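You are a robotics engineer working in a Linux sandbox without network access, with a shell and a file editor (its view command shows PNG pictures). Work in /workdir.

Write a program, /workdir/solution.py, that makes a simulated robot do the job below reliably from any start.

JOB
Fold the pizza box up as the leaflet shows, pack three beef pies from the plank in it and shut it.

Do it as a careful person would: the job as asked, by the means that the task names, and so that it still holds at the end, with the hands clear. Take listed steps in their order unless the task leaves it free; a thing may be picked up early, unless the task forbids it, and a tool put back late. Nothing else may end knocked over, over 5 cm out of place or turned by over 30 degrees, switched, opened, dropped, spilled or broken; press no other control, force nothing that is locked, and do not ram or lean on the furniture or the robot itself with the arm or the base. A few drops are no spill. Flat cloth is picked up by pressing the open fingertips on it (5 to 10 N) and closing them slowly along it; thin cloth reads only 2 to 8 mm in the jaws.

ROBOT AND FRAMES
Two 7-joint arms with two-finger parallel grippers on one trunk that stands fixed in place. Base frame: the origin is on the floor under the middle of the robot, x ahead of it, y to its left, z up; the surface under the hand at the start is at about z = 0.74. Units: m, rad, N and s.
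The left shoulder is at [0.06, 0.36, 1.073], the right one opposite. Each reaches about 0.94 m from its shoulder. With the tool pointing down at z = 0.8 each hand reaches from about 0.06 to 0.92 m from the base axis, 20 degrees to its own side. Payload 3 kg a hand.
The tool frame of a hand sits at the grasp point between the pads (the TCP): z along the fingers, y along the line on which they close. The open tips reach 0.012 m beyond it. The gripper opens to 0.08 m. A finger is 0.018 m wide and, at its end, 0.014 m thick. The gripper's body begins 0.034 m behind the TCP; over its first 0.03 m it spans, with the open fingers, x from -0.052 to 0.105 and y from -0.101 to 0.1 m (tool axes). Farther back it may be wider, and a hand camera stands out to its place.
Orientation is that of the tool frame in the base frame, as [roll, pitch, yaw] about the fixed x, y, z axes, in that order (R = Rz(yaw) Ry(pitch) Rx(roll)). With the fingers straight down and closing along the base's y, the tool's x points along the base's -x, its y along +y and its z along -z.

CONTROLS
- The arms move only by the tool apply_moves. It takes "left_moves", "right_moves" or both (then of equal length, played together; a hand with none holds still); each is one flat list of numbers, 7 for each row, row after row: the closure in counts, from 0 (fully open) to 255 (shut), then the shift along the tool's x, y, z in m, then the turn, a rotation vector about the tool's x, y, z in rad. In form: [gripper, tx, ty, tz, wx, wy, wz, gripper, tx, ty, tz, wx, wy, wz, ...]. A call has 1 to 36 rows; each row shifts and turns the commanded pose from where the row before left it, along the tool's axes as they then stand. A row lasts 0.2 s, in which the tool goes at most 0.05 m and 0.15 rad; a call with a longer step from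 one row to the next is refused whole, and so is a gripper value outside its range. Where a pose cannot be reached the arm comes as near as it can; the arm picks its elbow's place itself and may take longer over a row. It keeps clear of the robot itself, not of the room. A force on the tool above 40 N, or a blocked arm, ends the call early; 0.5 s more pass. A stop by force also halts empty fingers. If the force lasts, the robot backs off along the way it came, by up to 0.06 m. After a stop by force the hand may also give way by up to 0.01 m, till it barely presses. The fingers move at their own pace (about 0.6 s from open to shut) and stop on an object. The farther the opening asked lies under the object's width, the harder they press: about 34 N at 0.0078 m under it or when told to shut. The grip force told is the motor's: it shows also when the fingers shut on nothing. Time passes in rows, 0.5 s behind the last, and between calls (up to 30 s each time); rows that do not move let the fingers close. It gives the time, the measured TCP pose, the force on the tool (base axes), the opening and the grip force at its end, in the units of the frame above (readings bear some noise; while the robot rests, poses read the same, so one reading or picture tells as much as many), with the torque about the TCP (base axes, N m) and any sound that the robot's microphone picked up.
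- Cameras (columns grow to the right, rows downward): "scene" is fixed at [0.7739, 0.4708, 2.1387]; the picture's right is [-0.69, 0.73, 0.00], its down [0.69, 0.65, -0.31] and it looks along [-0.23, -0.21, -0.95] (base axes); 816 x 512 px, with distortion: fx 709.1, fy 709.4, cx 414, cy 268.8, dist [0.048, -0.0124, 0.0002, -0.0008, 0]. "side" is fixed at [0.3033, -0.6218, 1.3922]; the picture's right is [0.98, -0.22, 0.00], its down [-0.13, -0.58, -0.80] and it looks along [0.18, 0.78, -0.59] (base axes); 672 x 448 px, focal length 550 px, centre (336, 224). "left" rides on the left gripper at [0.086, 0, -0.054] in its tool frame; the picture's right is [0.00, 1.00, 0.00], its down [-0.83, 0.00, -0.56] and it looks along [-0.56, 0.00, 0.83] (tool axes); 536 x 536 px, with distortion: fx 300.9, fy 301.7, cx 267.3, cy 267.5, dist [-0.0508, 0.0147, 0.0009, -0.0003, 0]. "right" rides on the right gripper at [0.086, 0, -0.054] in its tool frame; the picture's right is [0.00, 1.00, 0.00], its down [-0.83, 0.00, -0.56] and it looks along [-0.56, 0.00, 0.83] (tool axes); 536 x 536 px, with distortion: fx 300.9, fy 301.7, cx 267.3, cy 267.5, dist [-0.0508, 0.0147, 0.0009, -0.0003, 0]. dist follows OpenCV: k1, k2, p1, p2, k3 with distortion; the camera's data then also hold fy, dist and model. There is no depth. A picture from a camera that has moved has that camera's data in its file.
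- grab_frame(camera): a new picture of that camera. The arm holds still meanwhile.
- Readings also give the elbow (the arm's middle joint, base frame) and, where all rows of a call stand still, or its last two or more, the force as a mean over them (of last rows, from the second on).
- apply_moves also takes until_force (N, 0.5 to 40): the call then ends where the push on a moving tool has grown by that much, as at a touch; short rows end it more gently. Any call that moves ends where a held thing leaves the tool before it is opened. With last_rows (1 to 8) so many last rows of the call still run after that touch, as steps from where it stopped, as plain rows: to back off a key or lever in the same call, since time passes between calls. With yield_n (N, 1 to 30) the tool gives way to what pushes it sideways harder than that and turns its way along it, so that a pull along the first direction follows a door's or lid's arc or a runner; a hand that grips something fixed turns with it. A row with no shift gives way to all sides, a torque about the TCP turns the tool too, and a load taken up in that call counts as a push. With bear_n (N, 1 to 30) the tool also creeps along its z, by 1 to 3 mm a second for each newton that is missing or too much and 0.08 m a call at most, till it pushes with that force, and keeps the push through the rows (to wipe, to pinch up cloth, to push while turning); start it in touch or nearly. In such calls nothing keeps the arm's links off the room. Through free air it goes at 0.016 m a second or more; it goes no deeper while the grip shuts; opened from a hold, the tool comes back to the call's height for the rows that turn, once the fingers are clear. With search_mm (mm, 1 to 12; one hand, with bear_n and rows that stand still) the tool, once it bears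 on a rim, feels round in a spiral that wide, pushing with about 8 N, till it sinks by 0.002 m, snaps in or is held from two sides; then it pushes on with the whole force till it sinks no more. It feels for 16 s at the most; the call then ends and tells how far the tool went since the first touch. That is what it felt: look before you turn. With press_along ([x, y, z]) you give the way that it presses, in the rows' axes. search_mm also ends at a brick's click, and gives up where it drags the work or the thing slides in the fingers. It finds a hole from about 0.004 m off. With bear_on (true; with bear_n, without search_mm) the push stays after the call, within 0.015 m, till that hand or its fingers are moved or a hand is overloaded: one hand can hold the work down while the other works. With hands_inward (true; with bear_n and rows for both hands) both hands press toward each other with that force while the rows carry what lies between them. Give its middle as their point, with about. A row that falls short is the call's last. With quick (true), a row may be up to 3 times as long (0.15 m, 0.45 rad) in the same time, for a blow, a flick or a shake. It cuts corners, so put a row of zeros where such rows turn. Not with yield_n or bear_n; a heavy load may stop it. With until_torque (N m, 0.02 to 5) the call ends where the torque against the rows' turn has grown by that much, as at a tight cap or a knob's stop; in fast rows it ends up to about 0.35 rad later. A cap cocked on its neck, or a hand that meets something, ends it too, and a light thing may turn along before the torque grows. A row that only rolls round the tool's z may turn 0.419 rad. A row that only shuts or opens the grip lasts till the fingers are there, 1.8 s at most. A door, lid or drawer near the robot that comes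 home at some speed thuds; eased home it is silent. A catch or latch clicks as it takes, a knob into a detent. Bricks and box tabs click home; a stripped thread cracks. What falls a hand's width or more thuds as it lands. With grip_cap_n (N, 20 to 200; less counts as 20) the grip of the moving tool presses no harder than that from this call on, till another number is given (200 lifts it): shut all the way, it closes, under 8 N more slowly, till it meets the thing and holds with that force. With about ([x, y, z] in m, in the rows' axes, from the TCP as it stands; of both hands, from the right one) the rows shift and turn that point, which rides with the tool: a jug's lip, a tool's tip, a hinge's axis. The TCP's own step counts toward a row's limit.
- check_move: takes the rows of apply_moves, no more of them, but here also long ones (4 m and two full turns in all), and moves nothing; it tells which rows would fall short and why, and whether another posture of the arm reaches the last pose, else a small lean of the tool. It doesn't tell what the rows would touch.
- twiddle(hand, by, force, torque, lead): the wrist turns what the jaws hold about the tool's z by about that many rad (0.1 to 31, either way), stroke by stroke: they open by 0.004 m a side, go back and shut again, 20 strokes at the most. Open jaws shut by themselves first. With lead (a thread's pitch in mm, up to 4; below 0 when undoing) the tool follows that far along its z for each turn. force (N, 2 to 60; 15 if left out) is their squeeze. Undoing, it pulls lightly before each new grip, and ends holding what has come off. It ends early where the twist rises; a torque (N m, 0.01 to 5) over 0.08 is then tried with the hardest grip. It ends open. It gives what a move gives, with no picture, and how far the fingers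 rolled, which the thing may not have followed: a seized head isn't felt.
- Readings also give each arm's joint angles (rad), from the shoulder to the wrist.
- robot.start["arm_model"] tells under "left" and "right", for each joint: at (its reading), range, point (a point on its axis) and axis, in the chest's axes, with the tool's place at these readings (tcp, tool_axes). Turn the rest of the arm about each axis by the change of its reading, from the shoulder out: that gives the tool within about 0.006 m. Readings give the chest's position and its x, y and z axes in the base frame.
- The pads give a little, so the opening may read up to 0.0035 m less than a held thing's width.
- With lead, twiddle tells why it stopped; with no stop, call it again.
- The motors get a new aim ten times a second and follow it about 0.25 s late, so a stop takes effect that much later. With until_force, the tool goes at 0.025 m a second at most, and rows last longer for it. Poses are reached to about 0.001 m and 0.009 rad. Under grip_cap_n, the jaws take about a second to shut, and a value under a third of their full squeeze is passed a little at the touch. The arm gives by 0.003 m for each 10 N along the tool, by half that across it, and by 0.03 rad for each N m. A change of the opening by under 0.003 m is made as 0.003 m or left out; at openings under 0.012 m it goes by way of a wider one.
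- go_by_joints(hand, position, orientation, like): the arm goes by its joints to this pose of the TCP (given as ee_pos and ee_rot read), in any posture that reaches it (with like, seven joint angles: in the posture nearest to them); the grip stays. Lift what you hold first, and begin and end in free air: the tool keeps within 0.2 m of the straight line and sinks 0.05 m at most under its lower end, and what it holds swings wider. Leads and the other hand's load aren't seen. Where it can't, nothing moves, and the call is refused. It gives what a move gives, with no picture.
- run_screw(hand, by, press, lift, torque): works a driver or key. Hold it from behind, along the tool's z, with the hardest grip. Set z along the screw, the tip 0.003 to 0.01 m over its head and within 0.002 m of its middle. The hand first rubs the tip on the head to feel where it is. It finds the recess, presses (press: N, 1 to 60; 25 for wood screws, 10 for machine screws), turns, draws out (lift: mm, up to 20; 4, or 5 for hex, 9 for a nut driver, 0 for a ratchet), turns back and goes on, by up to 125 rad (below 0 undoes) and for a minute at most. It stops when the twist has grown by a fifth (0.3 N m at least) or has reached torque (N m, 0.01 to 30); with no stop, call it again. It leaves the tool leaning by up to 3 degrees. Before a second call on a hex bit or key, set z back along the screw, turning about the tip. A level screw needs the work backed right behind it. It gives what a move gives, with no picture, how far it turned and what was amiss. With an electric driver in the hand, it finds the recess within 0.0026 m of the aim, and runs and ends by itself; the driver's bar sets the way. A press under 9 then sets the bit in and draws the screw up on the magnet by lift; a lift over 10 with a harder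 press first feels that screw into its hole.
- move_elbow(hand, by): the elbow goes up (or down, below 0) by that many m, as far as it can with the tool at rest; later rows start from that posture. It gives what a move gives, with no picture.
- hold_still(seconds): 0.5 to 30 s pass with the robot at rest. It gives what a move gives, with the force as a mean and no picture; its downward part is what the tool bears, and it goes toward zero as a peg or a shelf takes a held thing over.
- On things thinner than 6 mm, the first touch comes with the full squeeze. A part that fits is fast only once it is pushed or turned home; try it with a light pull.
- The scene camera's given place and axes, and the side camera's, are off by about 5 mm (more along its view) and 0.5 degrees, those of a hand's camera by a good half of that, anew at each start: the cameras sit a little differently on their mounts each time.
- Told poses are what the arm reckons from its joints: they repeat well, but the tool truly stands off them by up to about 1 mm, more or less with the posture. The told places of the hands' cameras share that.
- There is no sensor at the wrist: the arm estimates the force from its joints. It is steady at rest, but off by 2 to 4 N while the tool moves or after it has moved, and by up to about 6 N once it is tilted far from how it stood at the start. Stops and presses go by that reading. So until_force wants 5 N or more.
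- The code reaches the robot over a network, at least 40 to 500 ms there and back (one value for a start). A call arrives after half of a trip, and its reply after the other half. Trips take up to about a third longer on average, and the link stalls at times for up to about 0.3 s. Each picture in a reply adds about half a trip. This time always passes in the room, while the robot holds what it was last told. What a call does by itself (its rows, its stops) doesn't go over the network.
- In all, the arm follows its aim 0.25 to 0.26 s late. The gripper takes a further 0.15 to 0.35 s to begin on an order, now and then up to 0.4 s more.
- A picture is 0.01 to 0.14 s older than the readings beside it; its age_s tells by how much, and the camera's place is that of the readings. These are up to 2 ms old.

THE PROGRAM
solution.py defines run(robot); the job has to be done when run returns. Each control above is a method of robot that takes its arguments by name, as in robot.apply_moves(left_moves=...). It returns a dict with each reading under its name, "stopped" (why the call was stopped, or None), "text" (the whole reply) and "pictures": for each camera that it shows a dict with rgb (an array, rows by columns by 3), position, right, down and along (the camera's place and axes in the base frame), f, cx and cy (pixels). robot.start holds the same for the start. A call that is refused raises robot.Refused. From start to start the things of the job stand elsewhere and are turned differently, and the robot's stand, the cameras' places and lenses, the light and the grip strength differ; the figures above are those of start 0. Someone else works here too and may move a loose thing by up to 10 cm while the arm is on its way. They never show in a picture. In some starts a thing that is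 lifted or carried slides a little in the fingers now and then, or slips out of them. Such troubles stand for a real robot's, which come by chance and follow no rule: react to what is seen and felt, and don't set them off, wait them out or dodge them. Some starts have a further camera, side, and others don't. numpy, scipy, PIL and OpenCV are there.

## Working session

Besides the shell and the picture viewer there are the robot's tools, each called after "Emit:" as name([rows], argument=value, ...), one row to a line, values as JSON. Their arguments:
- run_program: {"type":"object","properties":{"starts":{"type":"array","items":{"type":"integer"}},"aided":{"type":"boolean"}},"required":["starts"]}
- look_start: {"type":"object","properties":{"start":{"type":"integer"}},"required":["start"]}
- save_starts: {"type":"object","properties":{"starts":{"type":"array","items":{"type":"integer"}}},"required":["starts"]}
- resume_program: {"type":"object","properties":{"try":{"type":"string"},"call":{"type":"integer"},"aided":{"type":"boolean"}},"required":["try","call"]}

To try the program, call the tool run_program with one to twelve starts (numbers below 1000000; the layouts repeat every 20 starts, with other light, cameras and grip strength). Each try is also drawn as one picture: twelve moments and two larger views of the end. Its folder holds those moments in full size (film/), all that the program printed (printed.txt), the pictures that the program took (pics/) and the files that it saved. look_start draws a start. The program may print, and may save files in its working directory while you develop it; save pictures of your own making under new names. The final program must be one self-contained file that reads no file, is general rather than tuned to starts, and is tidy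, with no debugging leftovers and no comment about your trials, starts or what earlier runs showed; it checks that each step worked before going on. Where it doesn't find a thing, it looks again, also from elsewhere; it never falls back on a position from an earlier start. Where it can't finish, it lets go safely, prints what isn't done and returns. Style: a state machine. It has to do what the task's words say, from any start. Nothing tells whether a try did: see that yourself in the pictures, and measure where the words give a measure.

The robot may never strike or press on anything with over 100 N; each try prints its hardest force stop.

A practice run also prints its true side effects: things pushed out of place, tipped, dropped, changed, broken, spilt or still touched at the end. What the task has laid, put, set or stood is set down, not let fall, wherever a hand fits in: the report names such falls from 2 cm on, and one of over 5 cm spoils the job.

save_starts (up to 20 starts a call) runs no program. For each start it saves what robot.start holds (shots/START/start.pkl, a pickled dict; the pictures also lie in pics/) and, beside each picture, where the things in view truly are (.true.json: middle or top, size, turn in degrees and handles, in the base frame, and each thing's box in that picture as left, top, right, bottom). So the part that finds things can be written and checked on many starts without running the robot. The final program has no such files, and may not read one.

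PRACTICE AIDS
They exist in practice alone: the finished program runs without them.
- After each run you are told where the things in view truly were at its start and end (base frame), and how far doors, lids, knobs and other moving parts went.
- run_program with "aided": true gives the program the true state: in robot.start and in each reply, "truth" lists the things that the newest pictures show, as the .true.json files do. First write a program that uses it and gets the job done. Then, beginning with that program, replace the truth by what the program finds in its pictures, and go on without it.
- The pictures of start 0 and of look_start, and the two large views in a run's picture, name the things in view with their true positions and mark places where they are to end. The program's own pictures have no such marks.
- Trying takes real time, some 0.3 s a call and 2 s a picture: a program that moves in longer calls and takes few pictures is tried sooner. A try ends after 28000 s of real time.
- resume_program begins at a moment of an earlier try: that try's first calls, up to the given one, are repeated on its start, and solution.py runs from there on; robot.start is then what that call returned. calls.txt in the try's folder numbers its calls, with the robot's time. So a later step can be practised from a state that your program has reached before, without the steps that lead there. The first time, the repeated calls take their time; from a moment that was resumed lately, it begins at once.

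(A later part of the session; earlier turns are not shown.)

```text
truly, at the end (base frame, m): pizza box middle [0.434, 0.002, 0.741], turned -179.0 degrees; beef pie middle [0.434, -0.024, 0.757], turned 160.0 degrees; pizza box inside top [0.434, 0.001, 0.743], turned -179.0 degrees; beef pie middle [0.391, 0.036, 0.757], turned 80.0 degrees; beef pie middle [0.475, 0.037, 0.757], turned 121.0 degrees; pizza box wall top middle [0.432, 0.096, 0.79], turned to 81.9 degrees (shut 90.0, open 0.0); pizza box lid middle [0.434, -0.002, 0.789], turned to 89.6 degrees (shut 90.0, open 0.0); pizza box lid flap middle [0.432, 0.086, 0.77], turned to 99.6 degrees (shut 90.0, open 0.0); pizza box inner wall middle [0.432, 0.092, 0.767], turned to 97.1 degrees (shut 90.0, open 0.0); pizza box front wall middle [0.432, 0.099, 0.766], turned to 89.5 degrees (shut 90.0, open 0.0); pizza box right front ear middle [0.369, 0.094, 0.766], turned to 89.6 degrees (shut 90.0, open 0.0); pizza box left front ear middle [0.494, 0.097, 0.766], turned to 89.6 degrees (shut 90.0, open 0.0); pizza box right lid wing middle [0.346, -0.001, 0.771], turned to 87.6 degrees (shut 90.0, open 0.0); pizza box left lid wing middle [0.521, 0.003, 0.771], turned to 87.6 degrees (shut 90.0, open 0.0); pizza box back wall middle [0.436, -0.094, 0.766], turned to 90.4 degrees (shut 90.0, open 0.0); pizza box right side middle [0.342, 0.0, 0.766], turned to 89.1 degrees (shut 90.0, open 0.0)
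truly, parts that move: pizza box left side turns from 90 (shut) to 0 (open) degrees: 0 at the start, 0 to 137.7 on the way, 89.1 at the end; pizza box left back ear turns from 90 (shut) to 0 (open) degrees: 0 at the start, -4.8 to 157.3 on the way, 90.2 at the end; pizza box back wall turns from 90 (shut) to 0 (open) degrees: -0 at the start, -2.5 to 90.5 on the way, 90.4 at the end; pizza box left front ear turns from 90 (shut) to 0 (open) degrees: -0 at the start, -4.6 to 156.4 on the way, 89.6 at the end; pizza box inner wall turns from 90 (shut) to 0 (open) degrees: 0 at the start, 0 to 108.9 on the way, 97.1 at the end; pizza box front wall turns from 90 (shut) to 0 (open) degrees: -0 at the start, -0.1 to 90.6 on the way, 89.5 at the end; pizza box left lid wing turns from 90 (shut) to 0 (open) degrees: 0 at the start, 0 to 103.2 on the way, 87.6 at the end; pizza box wall top turns from 90 (shut) to 0 (open) degrees: -0 at the start, -0.2 to 94.1 on the way, 81.9 at the end
The box is folded, packed and shut.

start 218: the program ran to its end; ended at 814 s after 334 calls; force stops 0; side effects: none; picture: runs/137_start218/film.png
truly, at the start (base frame, m): pizza box middle [0.498, 0.06, 0.741], turned 155.0 degrees; beef pie middle [0.461, 0.475, 0.766], turned 77.0 degrees; pizza box inside top [0.498, 0.059, 0.743], turned 155.0 degrees; beef pie middle [0.652, 0.43, 0.766], turned 157.0 degrees; beef pie middle [0.56, 0.464, 0.766], turned 117.0 degrees; pizza box right side middle [0.394, 0.11, 0.741], turned to 0.0 degrees (shut 90.0, open 0.0); pizza box front wall middle [0.55, 0.169, 0.741], turned to -0.0 degrees (shut 90.0, open 0.0); pizza box back wall middle [0.446, -0.049, 0.741], turned to -0.0 degrees (shut 90.0, open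 0.0); pizza box wall top middle [0.562, 0.194, 0.741], turned to -0.0 degrees (shut 90.0, open 0.0); pizza box right front ear middle [0.447, 0.221, 0.741], turned to -0.0 degrees (shut 90.0, open 0.0); plank middle [0.558, 0.458, 0.746], turned -103.0 degrees; pizza box left side middle [0.603, 0.011, 0.741], turned to 0.0 degrees (shut 90.0, open 0.0); pizza box right back ear middle [0.342, 0.001, 0.741], turned to 0.0 degrees (shut 90.0, open 0.0); pizza box inner wall middle [0.574, 0.218, 0.741], turned to 0.0 degrees (shut 90.0, open 0.0); pizza box left front ear middle [0.655, 0.121, 0.741], turned to -0.0 degrees (shut 90.0, open 0.0); pizza box left back ear middle [0.551, -0.098, 0.741], turned to 0.0 degrees (shut 90.0, open 0.0)
truly, at the end (base frame, m): pizza box middle [0.445, 0.028, 0.741], turned -179.0 degrees; pizza box inside top [0.445, 0.027, 0.743], turned -179.0 degrees; beef pie middle [0.403, 0.063, 0.757], turned 88.0 degrees; beef pie middle [0.486, 0.063, 0.757], turned -12.0 degrees; pizza box wall top middle [0.443, 0.122, 0.79], turned to 79.4 degrees (shut 90.0, open 0.0); pizza box lid middle [0.445, 0.024, 0.789], turned to 89.8 degrees (shut 90.0, open 0.0); pizza box lid flap middle [0.443, 0.112, 0.769], turned to 99.4 degrees (shut 90.0, open 0.0); pizza box inner wall middle [0.443, 0.118, 0.767], turned to 99.6 degrees (shut 90.0, open 0.0); pizza box front wall middle [0.443, 0.125, 0.766], turned to 89.5 degrees (shut 90.0, open 0.0); pizza box left front ear middle [0.506, 0.123, 0.766], turned to 89.6 degrees (shut 90.0, open 0.0); pizza box right lid wing middle [0.357, 0.025, 0.77], turned to 87.6 degrees (shut 90.0, open 0.0); pizza box left lid wing middle [0.532, 0.029, 0.77], turned to 87.6 degrees (shut 90.0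, open 0.0); pizza box right side middle [0.353, 0.027, 0.766], turned to 89.2 degrees (shut 90.0, open 0.0); pizza box left side middle [0.537, 0.03, 0.766], turned to 89.2 degrees (shut 90.0, open 0.0); pizza box back wall middle [0.446, -0.068, 0.766], turned to 90.5 degrees (shut 90.0, open 0.0); pizza box left back ear middle [0.511, -0.063, 0.766], turned to 91.0 degrees (shut 90.0, open 0.0)
truly, parts that move: pizza box right side turns from 90 (shut) to 0 (open) degrees: 0 at the start, 0 to 137.9 on the way, 89.2 at the end; pizza box front wall turns from 90 (shut) to 0 (open) degrees: -0 at the start, -0.1 to 90.7 on the way, 89.5 at the end; pizza box back wall turns from 90 (shut) to 0 (open) degrees: -0 at the start, -0.8 to 90.5 on the way, 90.5 at the end; pizza box wall top turns from 90 (shut) to 0 (open) degrees: -0 at the start, -0.2 to 90.8 on the way, 79.4 at the end; pizza box right front ear turns from 90 (shut) to 0 (open) degrees: -0 at the start, -4.9 to 158.8 on the way, 89.6 at the end; pizza box left side turns from 90 (shut) to 0 (open) degrees: 0 at the start, 0 to 138.7 on the way, 89.2 at the end; pizza box right back ear turns from 90 (shut) to 0 (open) degrees: 0 at the start, -5.1 to 156.6 on the way, 90.6 at the end; pizza box inner wall turns from 90 (shut) to 0 (open) degrees: 0 at the start, 0 to 108.2 on the way, 99.6 at the end
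The box is folded, packed and shut.

start 219: the program ran to its end; ended at 637 s after 336 calls; force stops 1, the hardest at 40 N; side effects: none; picture: runs/137_start219/film.png
truly, at the start (base frame, m): pizza box middle [0.415, -0.018, 0.741], turned 177.0 degrees; beef pie middle [0.425, 0.348, 0.766], turned -37.0 degrees; pizza box inside top [0.415, -0.02, 0.743], turned 177.0 degrees; beef pie middle [0.6, 0.26, 0.766], turned -117.0 degrees; beef pie middle [0.507, 0.293, 0.766], turned -77.0 degrees; pizza box left side middle [0.531, -0.024, 0.741], turned to 0.0 degrees (shut 90.0, open 0.0); pizza box left back ear middle [0.524, -0.144, 0.741], turned to 0.0 degrees (shut 90.0, open 0.0); pizza box back wall middle [0.409, -0.139, 0.741], turned to -0.0 degrees (shut 90.0, open 0.0); pizza box left front ear middle [0.537, 0.098, 0.741], turned to -0.0 degrees (shut 90.0, open 0.0); pizza box front wall middle [0.421, 0.102, 0.741], turned to -0.0 degrees (shut 90.0, open 0.0); pizza box wall top middle [0.423, 0.129, 0.741], turned to -0.0 degrees (shut 90.0, open 0.0); pizza box right side middle [0.3, -0.013, 0.741], turned to -0.0 degrees (shut 90.0, open 0.0); pizza box right back ear middle [0.294, -0.133, 0.741], turned to 0.0 degrees (shut 90.0, open 0.0); pizza box inner wall middle [0.424, 0.156, 0.741], turned to 0.0 degrees (shut 90.0, open 0.0); pizza box left lid wing middle [0.509, -0.263, 0.741], turned to 0.0 degrees (shut 90.0, open 0.0); pizza box lid middle [0.403, -0.254, 0.741], turned to 0.0 degrees (shut 90.0, open 0.0)
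truly, at the end (base frame, m): pizza box middle [0.433, 0.035, 0.741], turned -179.0 degrees; beef pie middle [0.434, 0.008, 0.757], turned -115.0 degrees; pizza box inside top [0.433, 0.033, 0.743], turned -179.0 degrees; beef pie middle [0.389, 0.069, 0.757], turned -75.0 degrees; beef pie middle [0.472, 0.071, 0.757], turned -52.0 degrees; pizza box wall top middle [0.431, 0.128, 0.79], turned to 80.5 degrees (shut 90.0, open 0.0); pizza box lid middle [0.433, 0.03, 0.789], turned to 89.9 degrees (shut 90.0, open 0.0); pizza box lid flap middle [0.431, 0.118, 0.769], turned to 100.1 degrees (shut 90.0, open 0.0); pizza box inner wall middle [0.431, 0.125, 0.767], turned to 98.5 degrees (shut 90.0, open 0.0); pizza box front wall middle [0.431, 0.132, 0.766], turned to 89.5 degrees (shut 90.0, open 0.0); pizza box left front ear middle [0.493, 0.13, 0.766], turned to 89.6 degrees (shut 90.0, open 0.0); pizza box right front ear middle [0.368, 0.127, 0.766], turned to 89.6 degrees (shut 90.0, open 0.0); pizza box left lid wing middle [0.521, 0.036, 0.77], turned to 87.6 degrees (shut 90.0, open 0.0); pizza box right lid wing middle [0.345, 0.031, 0.77], turned to 87.6 degrees (shut 90.0, open 0.0); pizza box left side middle [0.525, 0.037, 0.766], turned to 89.2 degrees (shut 90.0, open 0.0); pizza box right side middle [0.341, 0.033, 0.766], turned to 89.2 degrees (shut 90.0, open 0.0)
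truly, parts that move: pizza box left side turns from 90 (shut) to 0 (open) degrees: 0 at the start, 0 to 137.5 on the way, 89.2 at the end; pizza box left back ear turns from 90 (shut) to 0 (open) degrees: 0 at the start, -4.5 to 157.2 on the way, 90.1 at the end; pizza box back wall turns from 90 (shut) to 0 (open) degrees: -0 at the start, -0.7 to 90.5 on the way, 90.4 at the end; pizza box left front ear turns from 90 (shut) to 0 (open) degrees: -0 at the start, -4.3 to 158 on the way, 89.6 at the end; pizza box front wall turns from 90 (shut) to 0 (open) degrees: -0 at the start, -0 to 90.6 on the way, 89.5 at the end; pizza box wall top turns from 90 (shut) to 0 (open) degrees: -0 at the start, -0.2 to 91.9 on the way, 80.5 at the end; pizza box right side turns from 90 (shut) to 0 (open) degrees: -0 at the start, -0 to 135.2 on the way, 89.2 at the end; pizza box right back ear turns from 90 (shut) to 0 (open) degrees: 0 at the start, -1.3 to 156.2 on the way, 89.6 at the end
While raising the front wall: stopped in row 6 (left hand): the force on the tool passed its limit at 40 N (the readings are from after the stop); the commanded pose is now the measured one
The box is folded, packed and shut.

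start 230: the program ran to its end; ended at 734 s after 378 calls; force stops 0; side effects: none; picture: runs/137_start230/film.png
truly, at the start (base frame, m): pizza box middle [0.606, 0.196, 0.741], turned 171.0 degrees; beef pie middle [0.679, 0.505, 0.766], turned -94.0 degrees; pizza box inside top [0.606, 0.195, 0.743], turned 171.0 degrees; beef pie middle [0.581, 0.499, 0.766], turned -54.0 degrees; beef pie middle [0.484, 0.518, 0.766], turned -14.0 degrees; pizza box right back ear middle [0.474, 0.095, 0.741], turned to 0.0 degrees (shut 90.0, open 0.0); pizza box back wall middle [0.588, 0.077, 0.741], turned to -0.0 degrees (shut 90.0, open 0.0); pizza box right lid wing middle [0.465, -0.024, 0.741], turned to 0.0 degrees (shut 90.0, open 0.0); pizza box lid middle [0.57, -0.037, 0.741], turned to 0.0 degrees (shut 90.0, open 0.0); pizza box right side middle [0.492, 0.214, 0.741], turned to 0.0 degrees (shut 90.0, open 0.0); pizza box left back ear middle [0.702, 0.06, 0.741], turned to 0.0 degrees (shut 90.0, open 0.0); pizza box left lid wing middle [0.674, -0.057, 0.741], turned to 0.0 degrees (shut 90.0, open 0.0); pizza box lid flap middle [0.553, -0.147, 0.741], turned to 0.0 degrees (shut 90.0, open 0.0); pizza box left side middle [0.72, 0.179, 0.741], turned to 0.0 degrees (shut 90.0, open 0.0); plank middle [0.581, 0.505, 0.746], turned 86.0 degrees; pizza box right front ear middle [0.511, 0.335, 0.741], turned to -0.0 degrees (shut 90.0, open 0.0)
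truly, at the end (base frame, m): pizza box middle [0.481, 0.021, 0.741], turned -177.0 degrees; beef pie middle [0.483, -0.006, 0.757], turned 179.0 degrees; pizza box inside top [0.481, 0.019, 0.743], turned -177.0 degrees; beef pie middle [0.437, 0.053, 0.757], turned -141.0 degrees; beef pie middle [0.522, 0.057, 0.757], turned -101.0 degrees; pizza box wall top middle [0.476, 0.114, 0.79], turned to 79.9 degrees (shut 90.0, open 0.0); pizza box lid middle [0.481, 0.016, 0.79], turned to 89.5 degrees (shut 90.0, open 0.0); pizza box lid flap middle [0.477, 0.104, 0.77], turned to 100.0 degrees (shut 90.0, open 0.0); pizza box inner wall middle [0.477, 0.111, 0.767], turned to 99.1 degrees (shut 90.0, open 0.0); pizza box front wall middle [0.476, 0.118, 0.766], turned to 89.5 degrees (shut 90.0, open 0.0); pizza box left front ear middle [0.539, 0.117, 0.766], turned to 89.6 degrees (shut 90.0, open 0.0); pizza box right front ear middle [0.414, 0.112, 0.766], turned to 89.6 degrees (shut 90.0, open 0.0); pizza box left lid wing middle [0.568, 0.024, 0.771], turned to 87.6 degrees (shut 90.0, open 0.0); pizza box right lid wing middle [0.393, 0.016, 0.771], turned to 87.6 degrees (shut 90.0, open 0.0); pizza box back wall middle [0.485, -0.075, 0.766], turned to 90.4 degrees (shut 90.0, open 0.0); pizza box left side middle [0.572, 0.025, 0.766], turned to 89.1 degrees (shut 90.0, open 0.0)
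truly, parts that move: pizza box right back ear turns from 90 (shut) to 0 (open) degrees: 0 at the start, 0 to 157 on the way, 90.3 at the end; pizza box back wall turns from 90 (shut) to 0 (open) degrees: -0 at the start, -0.9 to 90.4 on the way, 90.4 at the end; pizza box right lid wing turns from 90 (shut) to 0 (open) degrees: 0 at the start, 0 to 96.9 on the way, 87.6 at the end; pizza box lid turns from 90 (shut) to 0 (open) degrees: 0 at the start, -1.9 to 89.5 on the way, 89.5 at the end; pizza box right side turns from 90 (shut) to 0 (open) degrees: 0 at the start, -0.1 to 134.2 on the way, 89.1 at the end; pizza box left back ear turns from 90 (shut) to 0 (open) degrees: 0 at the start, -6.4 to 157.9 on the way, 90.2 at the end; pizza box left lid wing turns from 90 (shut) to 0 (open) degrees: 0 at the start, 0 to 102.7 on the way, 87.6 at the end; pizza box lid flap turns from 90 (shut) to 0 (open) degrees: 0 at the start, 0 to 172 on the way, 100 at the end
The box is folded, packed and shut.

start 231: the program ran to its end; ended at 232 s after 120 calls; force stops 0; side effects: none; picture: runs/137_start231/film.png
truly, at the start (base frame, m): pizza box middle [0.67, 0.062, 0.741], turned 142.0 degrees; beef pie middle [0.676, 0.449, 0.766], turned -50.0 degrees; pizza box inside top [0.669, 0.061, 0.743], turned 142.0 degrees; beef pie middle [0.578, 0.461, 0.766], turned -10.0 degrees; beef pie middle [0.774, 0.46, 0.766], turned -90.0 degrees; pizza box right lid wing middle [0.44, -0.062, 0.741], turned to 0.0 degrees (shut 90.0, open 0.0); pizza box lid middle [0.526, -0.124, 0.741], turned to 0.0 degrees (shut 90.0, open 0.0); pizza box right back ear middle [0.506, 0.038, 0.741], turned to 0.0 degrees (shut 90.0, open 0.0); pizza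 box back wall middle [0.597, -0.033, 0.741], turned to -0.0 degrees (shut 90.0, open 0.0); pizza box lid flap middle [0.458, -0.212, 0.741], turned to 0.0 degrees (shut 90.0, open 0.0); pizza box left lid wing middle [0.608, -0.192, 0.741], turned to 0.0 degrees (shut 90.0, open 0.0); pizza box left back ear middle [0.688, -0.103, 0.741], turned to 0.0 degrees (shut 90.0, open 0.0); pizza box right side middle [0.579, 0.133, 0.741], turned to 0.0 degrees (shut 90.0, open 0.0); pizza box left side middle [0.762, -0.008, 0.741], turned to 0.0 degrees (shut 90.0, open 0.0); plank middle [0.676, 0.455, 0.746], turned 90.0 degrees; pizza box right front ear middle [0.654, 0.23, 0.741], turned to -0.0 degrees (shut 90.0, open 0.0)
truly, at the end (base frame, m): pizza box middle [0.636, -0.018, 0.742], turned 178.0 degrees; beef pie middle [0.676, 0.449, 0.766], turned -50.0 degrees; pizza box inside top [0.636, -0.02, 0.743], turned 178.0 degrees; beef pie middle [0.578, 0.461, 0.766], turned -10.0 degrees; beef pie middle [0.774, 0.46, 0.766], turned -90.0 degrees; pizza box lid middle [0.629, -0.254, 0.741], turned to 0.0 degrees (shut 90.0, open 0.0); pizza box front wall middle [0.64, 0.103, 0.742], turned to 0.1 degrees (shut 90.0, open 0.0); pizza box left front ear middle [0.741, 0.1, 0.765], turned to -17.3 degrees (shut 90.0, open 0.0); pizza box left side middle [0.728, -0.021, 0.766], turned to 88.7 degrees (shut 90.0, open 0.0); pizza box wall top middle [0.641, 0.13, 0.742], turned to -0.0 degrees (shut 90.0, open 0.0); pizza box right front ear middle [0.533, 0.108, 0.76], turned to 0.9 degrees (shut 90.0, open 0.0); pizza box right side middle [0.529, -0.015, 0.76], turned to 48.4 degrees (shut 90.0, open 0.0); pizza box back wall middle [0.633, -0.139, 0.742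], turned to -0.0 degrees (shut 90.0, open 0.0); pizza box inner wall middle [0.641, 0.157, 0.742], turned to -0.0 degrees (shut 90.0, open 0.0); pizza box left back ear middle [0.733, -0.14, 0.765], turned to -17.7 degrees (shut 90.0, open 0.0); pizza box right lid wing middle [0.523, -0.254, 0.742], turned to 0.4 degrees (shut 90.0, open 0.0)
truly, parts that move: pizza box right lid wing turns from 90 (shut) to 0 (open) degrees: 0 at the start, 0 to 0.4 on the way, 0.4 at the end; pizza box lid turns from 90 (shut) to 0 (open) degrees: 0 at the start, 0 to 0.3 on the way, 0 at the end; pizza box right back ear turns from 90 (shut) to 0 (open) degrees: 0 at the start, 0 to 0 on the way, 0 at the end; pizza box back wall turns from 90 (shut) to 0 (open) degrees: -0 at the start, -0.7 to 0.1 on the way, -0 at the end; pizza box lid flap turns from 90 (shut) to 0 (open) degrees: 0 at the start, 0 to 0 on the way, 0 at the end; pizza box left lid wing turns from 90 (shut) to 0 (open) degrees: 0 at the start, 0 to 0.6 on the way, 0.6 at the end; pizza box left back ear turns from 90 (shut) to 0 (open) degrees: 0 at the start, -39.2 to 0 on the way, -17.7 at the end; pizza box right side turns from 90 (shut) to 0 (open) degrees: 0 at the start, 0 to 85.2 on the way, 48.4 at the end
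While folding the side walls: out of reach
While folding the side walls: out of reach
While letting go: out of reach
While folding the side walls: out of reach
While letting go: out of reach
While folding the side walls: out of reach
While letting go: out of reach
Not finished: folding the side walls did not succeed, and the steps after it are not done.
```

View /workdir/runs/137_start213/film.png

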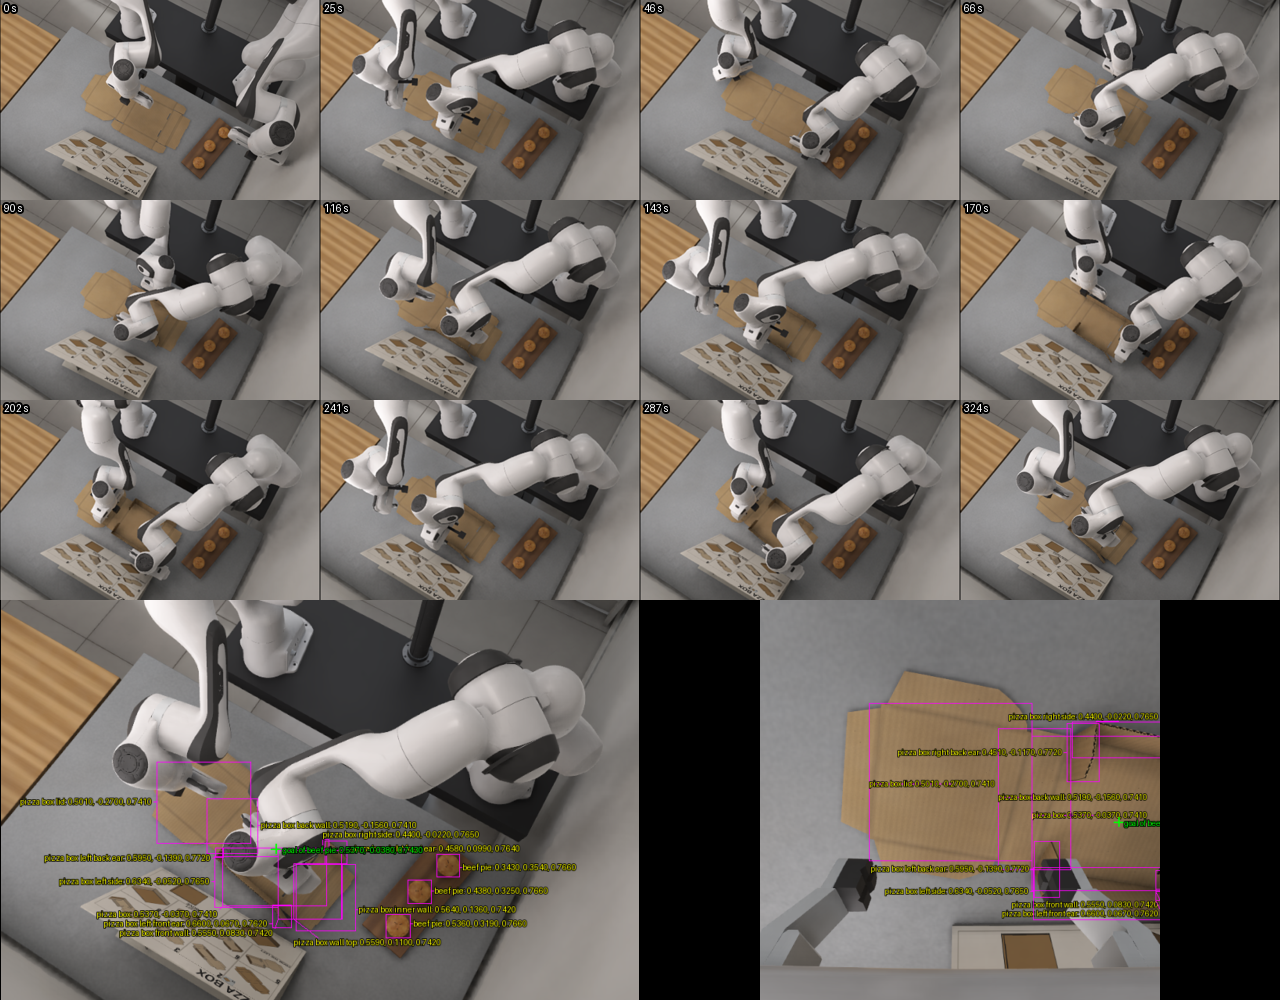

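View /workdir/runs/137_start231/film.png

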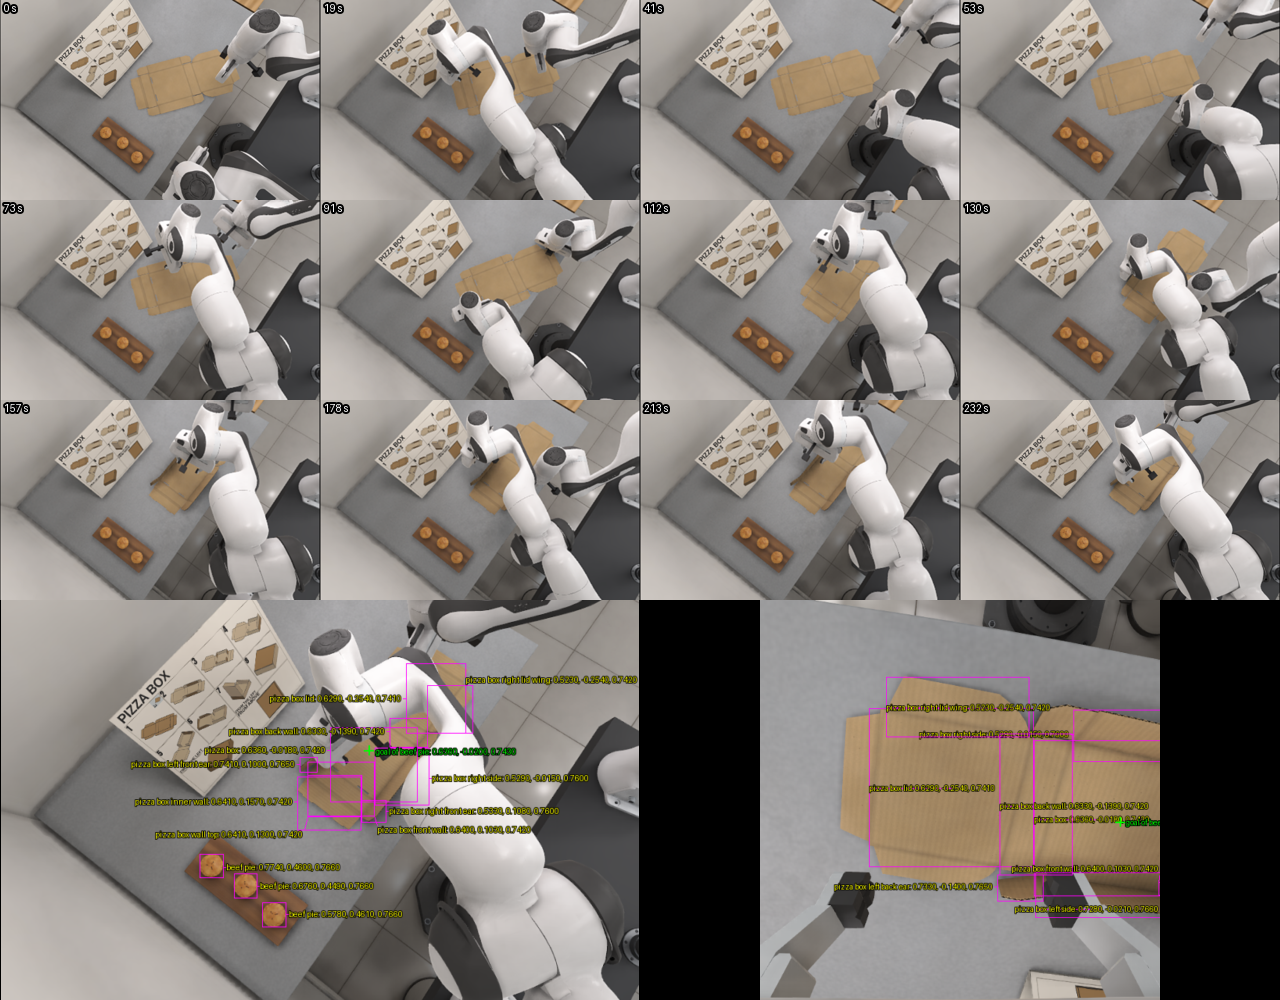

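```bash
cd /workdir; for r in 137_start213 137_start231; do awk '{printf "%s:%s %s; ", $1, $2, substr($4,1,5)}' runs/$r/calls.txt; echo; ls runs/$r/pics/*.png | xargs -n1 basename | sed 's/.png//' | tr '\n' ' '; echo; done
```

```text
1:3.2 apply; 2:3.4 grab_; 3:3.7 grab_; 4:8.4 apply; 5:8.6 grab_; 6:8.9 grab_; 7:12.4 apply; 8:12.6 grab_; 9:12.9 grab_; 10:19.1 apply; 11:19.3 grab_; 12:19.6 grab_; 13:25.4 apply; 14:25.6 grab_; 15:25.9 grab_; 16:29.4 apply; 17:29.6 grab_; 18:29.9 grab_; 19:32.5 go_by; 20:36.0 apply; 21:36.2 grab_; 22:36.5 grab_; 23:39.9 apply; 24:40.1 grab_; 25:40.4 grab_; 26:44.6 apply; 27:46.5 apply; 28:47.8 apply; 29:49.1 apply; 30:51.0 apply; 31:52.7 apply; 32:57.3 apply; 33:57.5 grab_; 34:57.8 grab_; 35:61.2 apply; 36:61.4 grab_; 37:61.7 grab_; 38:65.7 apply; 39:67.6 apply; 40:69.7 apply; 41:71.9 apply; 42:75.6 apply; 43:76.5 apply; 44:78.6 apply; 45:82.5 apply; 46:90.2 hold_; 47:92.7 apply; 48:95.0 apply; 49:98.6 apply; 50:98.8 grab_; 51:99.1 grab_; 52:102.5 apply; 53:102.7 grab_; 54:103.0 grab_; 55:108.0 apply; 56:108.2 grab_; 57:108.5 grab_; 58:111.9 apply; 59:112.9 move_; 60:113.1 grab_; 61:113.4 grab_; 62:116.2 go_by; 63:118.9 apply; 64:120.4 apply; 65:122.3 apply; 66:127.2 apply; 67:134.9 hold_; 68:137.0 apply; 69:139.5 apply; 70:143.1 apply; 71:143.3 grab_; 72:143.6 grab_; 73:147.0 apply; 74:147.2 grab_; 75:147.5 grab_; 76:152.0 apply; 77:153.7 apply; 78:155.4 apply; 79:157.3 apply; 80:161.4 apply; 81:166.1 hold_; 82:168.4 apply; 83:170.5 apply; 84:174.4 apply; 85:179.1 hold_; 86:181.4 apply; 87:182.7 apply; 88:184.3 apply; 89:187.8 apply; 90:188.0 grab_; 91:188.3 grab_; 92:191.7 apply; 93:191.9 grab_; 94:192.2 grab_; 95:196.5 apply; 96:198.2 apply; 97:200.3 apply; 98:202.2 apply; 99:203.2 apply; 100:205.1 apply; 101:206.9 apply; 102:208.6 apply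; 103:213.8 apply; 104:214.0 grab_; 105:214.3 grab_; 106:217.8 apply; 107:218.0 grab_; 108:218.3 grab_; 109:223.7 apply; 110:225.4 apply; 111:227.3 apply; 112:229.2 apply; 113:230.2 apply; 114:232.1 apply; 115:233.9 apply; 116:235.6 apply; 117:240.9 apply; 118:241.1 grab_; 119:241.4 grab_; 120:244.8 apply; 121:245.0 grab_; 122:245.3 grab_; 123:249.8 apply; 124:251.5 apply; 125:253.2 apply; 126:255.1 apply; 127:256.1 apply; 128:257.9 apply; 129:259.7 apply; 130:261.4 apply; 131:267.2 apply; 132:267.4 grab_; 133:267.7 grab_; 134:271.1 apply; 135:271.3 grab_; 136:271.6 grab_; 137:276.9 apply; 138:278.6 apply; 139:280.3 apply; 140:282.2 apply; 141:283.2 apply; 142:284.9 apply; 143:286.6 apply; 144:288.3 apply; 145:293.4 apply; 146:293.6 grab_; 147:293.9 grab_; 148:297.3 apply; 149:297.5 grab_; 150:297.8 grab_; 151:302.6 apply; 152:304.2 apply; 153:306.1 apply; 154:308.0 apply; 155:309.1 apply; 156:311.0 apply; 157:312.7 apply; 158:314.4 apply; 159:319.5 apply; 160:319.7 grab_; 161:320.0 grab_; 162:323.4 apply; 163:323.6 grab_; 164:323.9 grab_; 
000_left 000_right 000_scene 000_side 002_left 003_right 006_left 007_right 009_left 010_right 013_left 014_right 017_left 018_right 020_left 021_right 025_left 026_right 029_left 030_right 040_left 041_right 044_left 045_right 063_left 064_right 066_left 067_right 070_left 071_right 074_left 075_right 089_left 090_right 092_left 093_right 112_left 113_right 116_left 117_right 129_left 130_right 132_left 133_right 145_left 146_right 148_left 149_right 160_left 161_right 164_left 165_right 176_left 177_right 179_left 180_right 192_left 193_right 195_left 196_right 
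1:2.8 apply; 2:3.1 grab_; 3:3.4 grab_; 4:9.3 apply; 5:9.5 grab_; 6:9.9 grab_; 7:13.4 apply; 8:13.6 grab_; 9:14.0 grab_; 10:19.3 apply; 11:19.5 grab_; 12:19.9 grab_; 13:25.6 apply; 14:25.9 grab_; 15:26.3 grab_; 16:29.9 apply; 17:30.2 grab_; 18:30.6 grab_; 19:35.1 apply; 20:36.7 apply; 21:39.4 apply; 22:40.8 apply; 23:41.9 apply; 24:43.5 apply; 25:46.0 apply; 26:47.4 apply; 27:48.5 apply; 28:50.1 apply; 29:52.6 apply; 30:54.0 apply; 31:55.9 apply; 32:57.5 apply; 33:60.0 apply; 34:61.4 apply; 35:62.8 apply; 36:64.3 apply; 37:66.8 apply; 38:68.2 apply; 39:73.3 apply; 40:73.6 grab_; 41:74.0 grab_; 42:77.5 apply; 43:77.7 grab_; 44:78.1 grab_; 45:84.5 apply; 46:86.4 apply; 47:87.8 apply; 48:88.9 apply; 49:90.9 apply; 50:92.8 apply; 51:94.8 apply; 52:97.0 apply; 53:99.1 apply; 54:101.3 apply; 55:103.2 apply; 56:105.1 apply; 57:111.8 apply; 58:112.1 grab_; 59:112.5 grab_; 60:116.0 apply; 61:116.2 grab_; 62:116.6 grab_; 63:120.5 apply; 64:122.5 apply; 65:124.5 apply; 66:126.6 apply; 67:130.4 apply; 68:131.5 apply; 69:133.7 apply; 70:138.1 apply; 71:145.8 hold_; 72:148.3 apply; 73:150.8 apply; 74:152.3 move_; 75:156.6 apply; 76:156.8 grab_; 77:157.2 grab_; 78:160.7 apply; 79:161.8 move_; 80:162.0 grab_; 81:162.5 grab_; 82:167.4 apply; 83:167.7 grab_; 84:168.1 grab_; 85:171.6 apply; 86:172.9 move_; 87:173.1 grab_; 88:173.5 grab_; 89:177.9 apply; 90:181.4 apply; 91:184.9 apply; 92:185.2 grab_; 93:185.5 grab_; 94:189.1 apply; 95:189.4 grab_; 96:189.8 grab_; 97:194.3 apply; 98:196.0 apply; 99:199.5 apply; 100:199.8 grab_; 101:200.2 grab_; 102:203.8 apply; 103:204.1 grab_; 104:204.4 grab_; 105:208.7 apply; 106:209.7 apply; 107:213.3 apply; 108:213.5 grab_; 109:213.9 grab_; 110:217.5 apply; 111:217.8 grab_; 112:218.2 grab_; 113:222.3 apply; 114:223.4 apply; 115:226.9 apply; 116:227.2 grab_;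 117:227.6 grab_; 118:231.1 apply; 119:231.3 grab_; 120:231.9 grab_; 
000_left 000_right 000_scene 000_side 002_left 003_right 006_left 007_right 009_left 010_right 013_left 014_right 017_left 018_right 020_left 021_right 050_left 051_right 053_left 054_right 073_left 074_right 076_left 077_right 096_left 097_right 100_left 101_right 104_left 105_right 108_left 109_right 114_left 115_right 118_left 119_right 124_left 125_right 127_left 128_right 133_left 134_right 136_left 137_right 142_left 143_right 145_left 146_right 
```

```bash
cd /workdir; for r in runs/130_* runs/133_* runs/135_*; do echo "== $r $(grep -m1 '^sides' $r/log.txt | cut -c20-90)"; grep "buckle/fold_sides\|fold_sides/sides" $r/trace.txt | grep -v "line_up\|fall_out" | sed -n '2p;4,5p' | sed -E 's/ w[0-9.]+ g[0-9]+//g; s/elb.*q3 [-0-9.]+ [-0-9.]+//; s/^[0-9]+ //; s/fold_sides.sides//; s/buckle.fold_sides/B/; s/ [a-zA-Z]*e=[-0-9]+//g; s/ (back|front|top|inner|lid)=[-0-9]+//g; s/[lr]\[[^]]*\] //g' | tr '\n' '|' | cut -c1-260; echo; done
```

```text
== runs/130_start133 box 438 -20 -0.0 fS=83 nS=81
B e[-0.1 -0.3 0.3] F[-1 1 1] e[-0.1 -0.2 0.6] F[-1 0 0]  fS=14 nS=14| e[-0.3 0.4 -1.1] F[-1 -0 -0] e[-0.4 0.5 -0.6] F[1 -1 -1]  fS=82 nS=80|

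== runs/130_start60  box 439 -19 -0.3 fS=82 nS=81
B e[-0.9 0.1 0.5] F[-1 3 0] e[0.3 -0 -0.4] F[-0 -1 2]  fS=14 nS=14| e[0.2 0.2 -1.2] F[1 1 -0] e[-0.5 -0.1 -0.9] F[-1 -1 2]  fS=81 nS=80|

== runs/130_start61  box 467 -20 -0.1 fS=82 nS=80
B e[0.3 -0.2 0.3] F[-1 -2 0] e[0.2 0.2 0.6] F[-0 -0 0]  fS=13 nS=13| e[1 0.6 -0.9] F[1 -1 -1] e[-0.2 -0.3 -0 ] F[-1 -1 1]  fS=81 nS=79|

== runs/130_start62  box 498 -19 -0.3 fS=82 nS=80
B e[0 0 0.5] F[-1 -1 0] e[-0.1 0.5 0.3] F[-1 -0 1]  fS=13 nS=14| e[0.9 0.5 -1.4] F[-1 -1 1] e[0.6 0.2 0.8] F[1 0 0]  fS=81 nS=79|

== runs/130_start64 box 437 -19 -0.0 fS=82 fFe=-1 nS=81
B e[-0.4 0.3 -0.1] F[-2 -0 -1] e[-0.2 -0.1 -0.5] F[-1 0 1]  fS=13 nS=14| e[-0.4 -0.3 0.2] F[-2 1 2] e[-0.7 0.4 -0.2] F[-1 1 -0]  fS=81 nS=80|

== runs/130_start65  box 438 -19 0.1 fS=83 nS=78
B e[-0.2 -0.4 1.1] F[1 -1 -0] e[0.1 -0.1 0.6] F[-1 1 2]  fS=14 nS=13| e[0.4 -0.4 -0.6] F[1 -1 2] e[-0.3 0.1 -0.5] F[-3 0 1]  fS=82 nS=76|

== runs/130_start67  box 435 -37 -0.1 
B e[-0.4 -0.4 0.1] F[-2 -0 1] e[-0.2 0.1 0.1] F[-1 2 0]  nS=12 fS=14| e[0.8 -0.1 -0.6] F[-1 -1 -1] e[0.1 -0 0.1] F[0 2 -2]  fS=82 nS=79|

== runs/130_start70  box 514 -18 0.2 fS=87 fBe=-9 nS=67 nW=0 nBe=1 !TRUE [ 0.   0.3 -0.3] f
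B e[-0.7 -0.6 0.6] F[-0 1 2] e[-1 0.3 0.6] F[1 1 1]  fS=14 nS=13| e[-0.1 -0.4 -1 ] F[-1 0 0] e[0.2 0.3 0.1] F[1 0 1]  fS=86 nS=66| e[0.4 1.3 0.3] F[-1 0 1] e[-0.2 -0.6 -0.1] F[0 0 1]  |

== runs/130_start71  box 556 -19 0.3 fS=82 nS=81
B e[-0.1 0.7 0 ] F[-1 2 1] e[-0.8 -0.1 -0.4] F[-0 -3 -1]  nS=13 fS=13| e[0.8 0.4 -0.8] F[-1 0 1] e[0.5 0.2 -0.1] F[0 -2 -1]  fS=81 nS=80|

== runs/130_start74  box 438 -18 -0.5 flap=0 fS=82 nS=81
B e[-1 -0.1 0.2] F[1 1 2] e[0.2 1.3 0.8] F[0 1 0]  fS=13 nS=13| e[0.3 0.4 -0.7] F[1 2 1] e[1 0.7 -0.4] F[0 0 -1]  fS=81 nS=80|

== runs/130_start76  box 436 -19 0.1 fS=82 nS=82
B e[0.1 -0.4 0.4] F[0 1 0] e[-0.1 0.1 -0.6] F[-0 -2 -1]  nS=13 fS=13| e[-0.3 1 -1.4] F[-0 1 0] e[-0.1 -0.1 -0.1] F[1 0 -2]  fS=81 nS=81|

== runs/130_start79  box 439 -19 -0.1 fS=83 nS=79
B e[-0.2 0.1 -0 ] F[-0 -1 0] e[-0.1 0.2 0 ] F[1 -0 0]  fS=13 nS=13| e[0.3 -0.2 -0.7] F[-0 -1 0] e[0 0.9 -0.5] F[-0 -2 -1]  fS=82 nS=78|

== runs/133_start153  box 438 -18 -0.2 fS=82 nS=80
B e[-0.8 -1 -0.1] F[-1 2 0] e[-0.2 -0.5 0.2] F[-1 0 -1]  fS=13 nS=12| e[5 0.6 3.4] F[7 1 3] e[-4.5 -0 0.1] F[-13 0 5]  fS=55 nS=49| e[4.1 0.3 3.2] F[4 0 8] e[-1.2 -0.5 1.6] F[-3 2 6]  fS=137 nS=134|

== runs/133_start52  box 439 -18 0.3 fS=83 nS=80 nBe=0
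B e[-0.5 0.1 0.1] F[1 -1 2] e[0.7 -0.6 0.2] F[-2 1 -1]  fS=13 nS=13| e[5.2 0.5 4.2] F[12 1 6] e[-4 0.1 0.3] F[-14 -3 3]  fS=56 nS=48| e[3.5 -0.2 4.3] F[7 1 11] e[-0.6 0.7 1.1] F[-5 -1 2]  nS=134 fS=138|

== runs/133_start57  box 435 -43 -0.1 fS=82 nS=81
B e[0.2 -0.6 0.3] F[2 4 1] e[0.3 0.8 0.9] F[-0 -0 1]  fS=11 nS=12| e[5.1 0.8 4.1] F[12 4 6] e[-4.4 -0.4 1.5] F[-15 -2 9]  fS=54 nS=50| e[3.4 -0.3 3 ] F[5 3 10] e[-1 -0.6 2.2] F[-7 -3 8]  fS=136 nS=136|

== runs/133_start58  box 438 -17 0.3 fS=83 nS=78
B e[-0.5 0.5 -0.8] F[-0 -1 -1] e[0.1 0.5 -0.1] F[2 2 0]  fS=14 nS=12| e[4.7 0.3 5.2] F[9 1 4] e[-3.2 0.2 -0.4] F[-12 2 4]  fS=57 nS=47| e[4.1 -0.4 4.6] F[5 0 4] e[-0.5 0.3 1.4] F[-1 1 5]  nS=130 fS=138|

== runs/133_start63  box 436 -20 0.5 fS=82 nS=81
B e[-0.9 0.1 0.2] F[-0 -1 -0] e[-0.4 0.5 0.5] F[-1 -1 -0]  fS=13 nS=13| e[3.7 0.4 4.4] F[9 0 5] e[-4 -0.2 -0.4] F[-12 -2 4]  nS=49 fS=56| e[2.5 0.5 4 ] F[6 -0 6] e[-0.2 -0.1 1.4] F[-2 -3 6]  nS=135 fS=136|

== runs/133_start66  box 438 -20 -0.1 fS=84 nS=78 nBe=0
B e[0.5 0.5 0.3] F[-1 -1 -2] e[-0.3 0.3 0.6] F[0 -2 2]  fS=14 nS=12| e[5.1 1.1 4.2] F[9 1 1] e[-4.3 -0.3 0.1] F[-12 -1 6]  fS=57 nS=47| e[4.7 0.7 4.5] F[7 1 7] e[-1 0.3 1.1] F[-2 -0 6]  nS=130 fS=138|

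== runs/133_start68  box 439 -41 0.1 fS=83 nS=81
B e[0 0.6 -0.1] F[1 -0 1] e[-0.3 -0.1 0.6] F[2 0 -0]  fS=13 nS=13| e[4.2 0.5 3.6] F[10 0 5] e[-3.6 0 -0.3] F[-12 -2 4]  fS=58 nS=48| e[3.9 -0.1 2.8] F[7 -0 6] e[-0.5 0.4 1.5] F[-2 -1 5]  fS=137 nS=135|

== runs/133_start69  box 436 -20 0.2 fS=82 nS=81
B e[0.5 0.5 -0.5] F[-2 1 0] e[0.7 1.2 0.2] F[1 -1 -0]  nS=13 fS=13| e[3.4 0.2 3.8] F[8 1 3] e[-4.2 -0.1 0.3] F[-9 0 4]  fS=57 nS=48| e[2.4 0.1 3.4] F[3 2 6] e[-0.9 -0.5 1.7] F[-3 -2 6]  fS=136 nS=136|

== runs/133_start75  box 410 -19 -0.6 fS=81 nS=81
B e[-0 -0 -0.4] F[3 0 -0] e[0.2 -0 0.1] F[-1 -1 1]  fS=13 nS=13| e[5.2 1.6 3.9] F[12 1 5] e[-3.2 -0.7 2.4] F[-11 -0 2]  fS=54 nS=52| e[3.2 0.8 3.5] F[7 2 6] e[-1.4 -1 2.4] F[-5 -4 5]  fS=136 nS=136|

== runs/133_start85  box 436 -20 -0.0 fS=82 nS=81
B e[-0.2 0.4 0 ] F[-1 -0 -0] e[0.3 0.9 0.1] F[-0 -1 -0]  nS=12 fS=13| e[4.7 0.8 2.7] F[9 1 3] e[-4.6 0.1 0.7] F[-12 -3 6]  fS=56 nS=48| e[3.3 0 3.2] F[7 1 5] e[-1 0.3 1.8] F[-5 -2 6]  fS=137 nS=136|

== runs/133_start90  box 497 -19 -0.6 fS=82 fW=0 nS=81 nW=2
B e[0.2 0.2 -0.1] F[-0 -1 -1] e[0.4 -0.4 0.1] F[2 -1 2]  fS=13 nS=13| e[3.4 0 4.1] F[9 -1 3] e[-3.4 0.7 0.8] F[-12 -0 7]  fS=57 nS=51| e[3.1 -0.7 3.9] F[5 1 4] e[-1.2 0.8 2.1] F[-2 -1 6]  fS=136 nS=135|

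== runs/133_start91  box 556 -20 0.4 fS=82 nS=80
B e[-0.2 -0.1 0.5] F[-0 -0 1] e[-0.9 0.1 -0.2] F[2 0 -2]  nS=14 fS=14| e[3.9 1.2 2.9] F[8 3 4] e[-3.5 0.6 0.4] F[-12 0 3]  fS=57 nS=50| e[3.6 0 2.9] F[5 -1 6] e[-0.6 0.7 2.2] F[-3 1 2]  fS=136 nS=135|

== runs/135_start201  box 467 -19 0.3 fS=82 nS=80
B e[-0.8 0.3 0.3] F[-1 0 2] e[-0.2 -0.5 -0.4] F[-2 -0 0]  fS=14 nS=15| e[4 1.7 2.3] F[9 0 4] e[-4.4 0.4 -0.1] F[-11 -1 4]  fS=56 nS=50| e[3.4 0.2 3.5] F[7 1 6] e[-1.5 0.6 1.4] F[-5 -1 5]  fS=137 nS=135|

== runs/135_start204  box 438 -19 0.2 fS=83 nS=80
B e[-0.6 -0.6 -0.1] F[-0 -1 0] e[0.4 -0.4 0.2] F[-1 -1 2]  fS=14 nS=13| e[4.5 1.9 3.3] F[10 1 4] e[-3.9 -0.5 0.5] F[-13 -1 6]  fS=58 nS=48| e[3.9 0.7 3.7] F[5 1 9] e[-0.5 0.1 1.3] F[-3 -1 6]  nS=135 fS=138|

== runs/135_start208  box 440 -41 -0.2 fS=83 nS=78
B e[-0 -0 0.3] F[2 1 -1] e[-0.1 0.3 1 ] F[2 -1 -1]  fS=14 nS=13| e[5 0.7 3.6] F[11 2 4] e[-3 -0.5 0.1] F[-8 -4 3]  fS=57 nS=49| e[4.5 0.1 4.1] F[7 3 4] e[-0 -0.5 2.1] F[-0 -0 3]  nS=131 fS=138|

== runs/135_start211  box 558 -19 0.0 fS=83 nS=80
B e[-0.2 0.5 0.1] F[-2 -0 3] e[0.6 -0.1 0.1] F[0 -1 2]  fS=13 nS=12| e[4.1 1.3 4.8] F[8 0 6] e[-3.1 0.9 0.5] F[-12 -1 7]  fS=57 nS=50| e[3.2 0.8 4.3] F[7 -1 6] e[-0.3 0.2 1.2] F[-5 -2 8]  nS=135 fS=137|
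```

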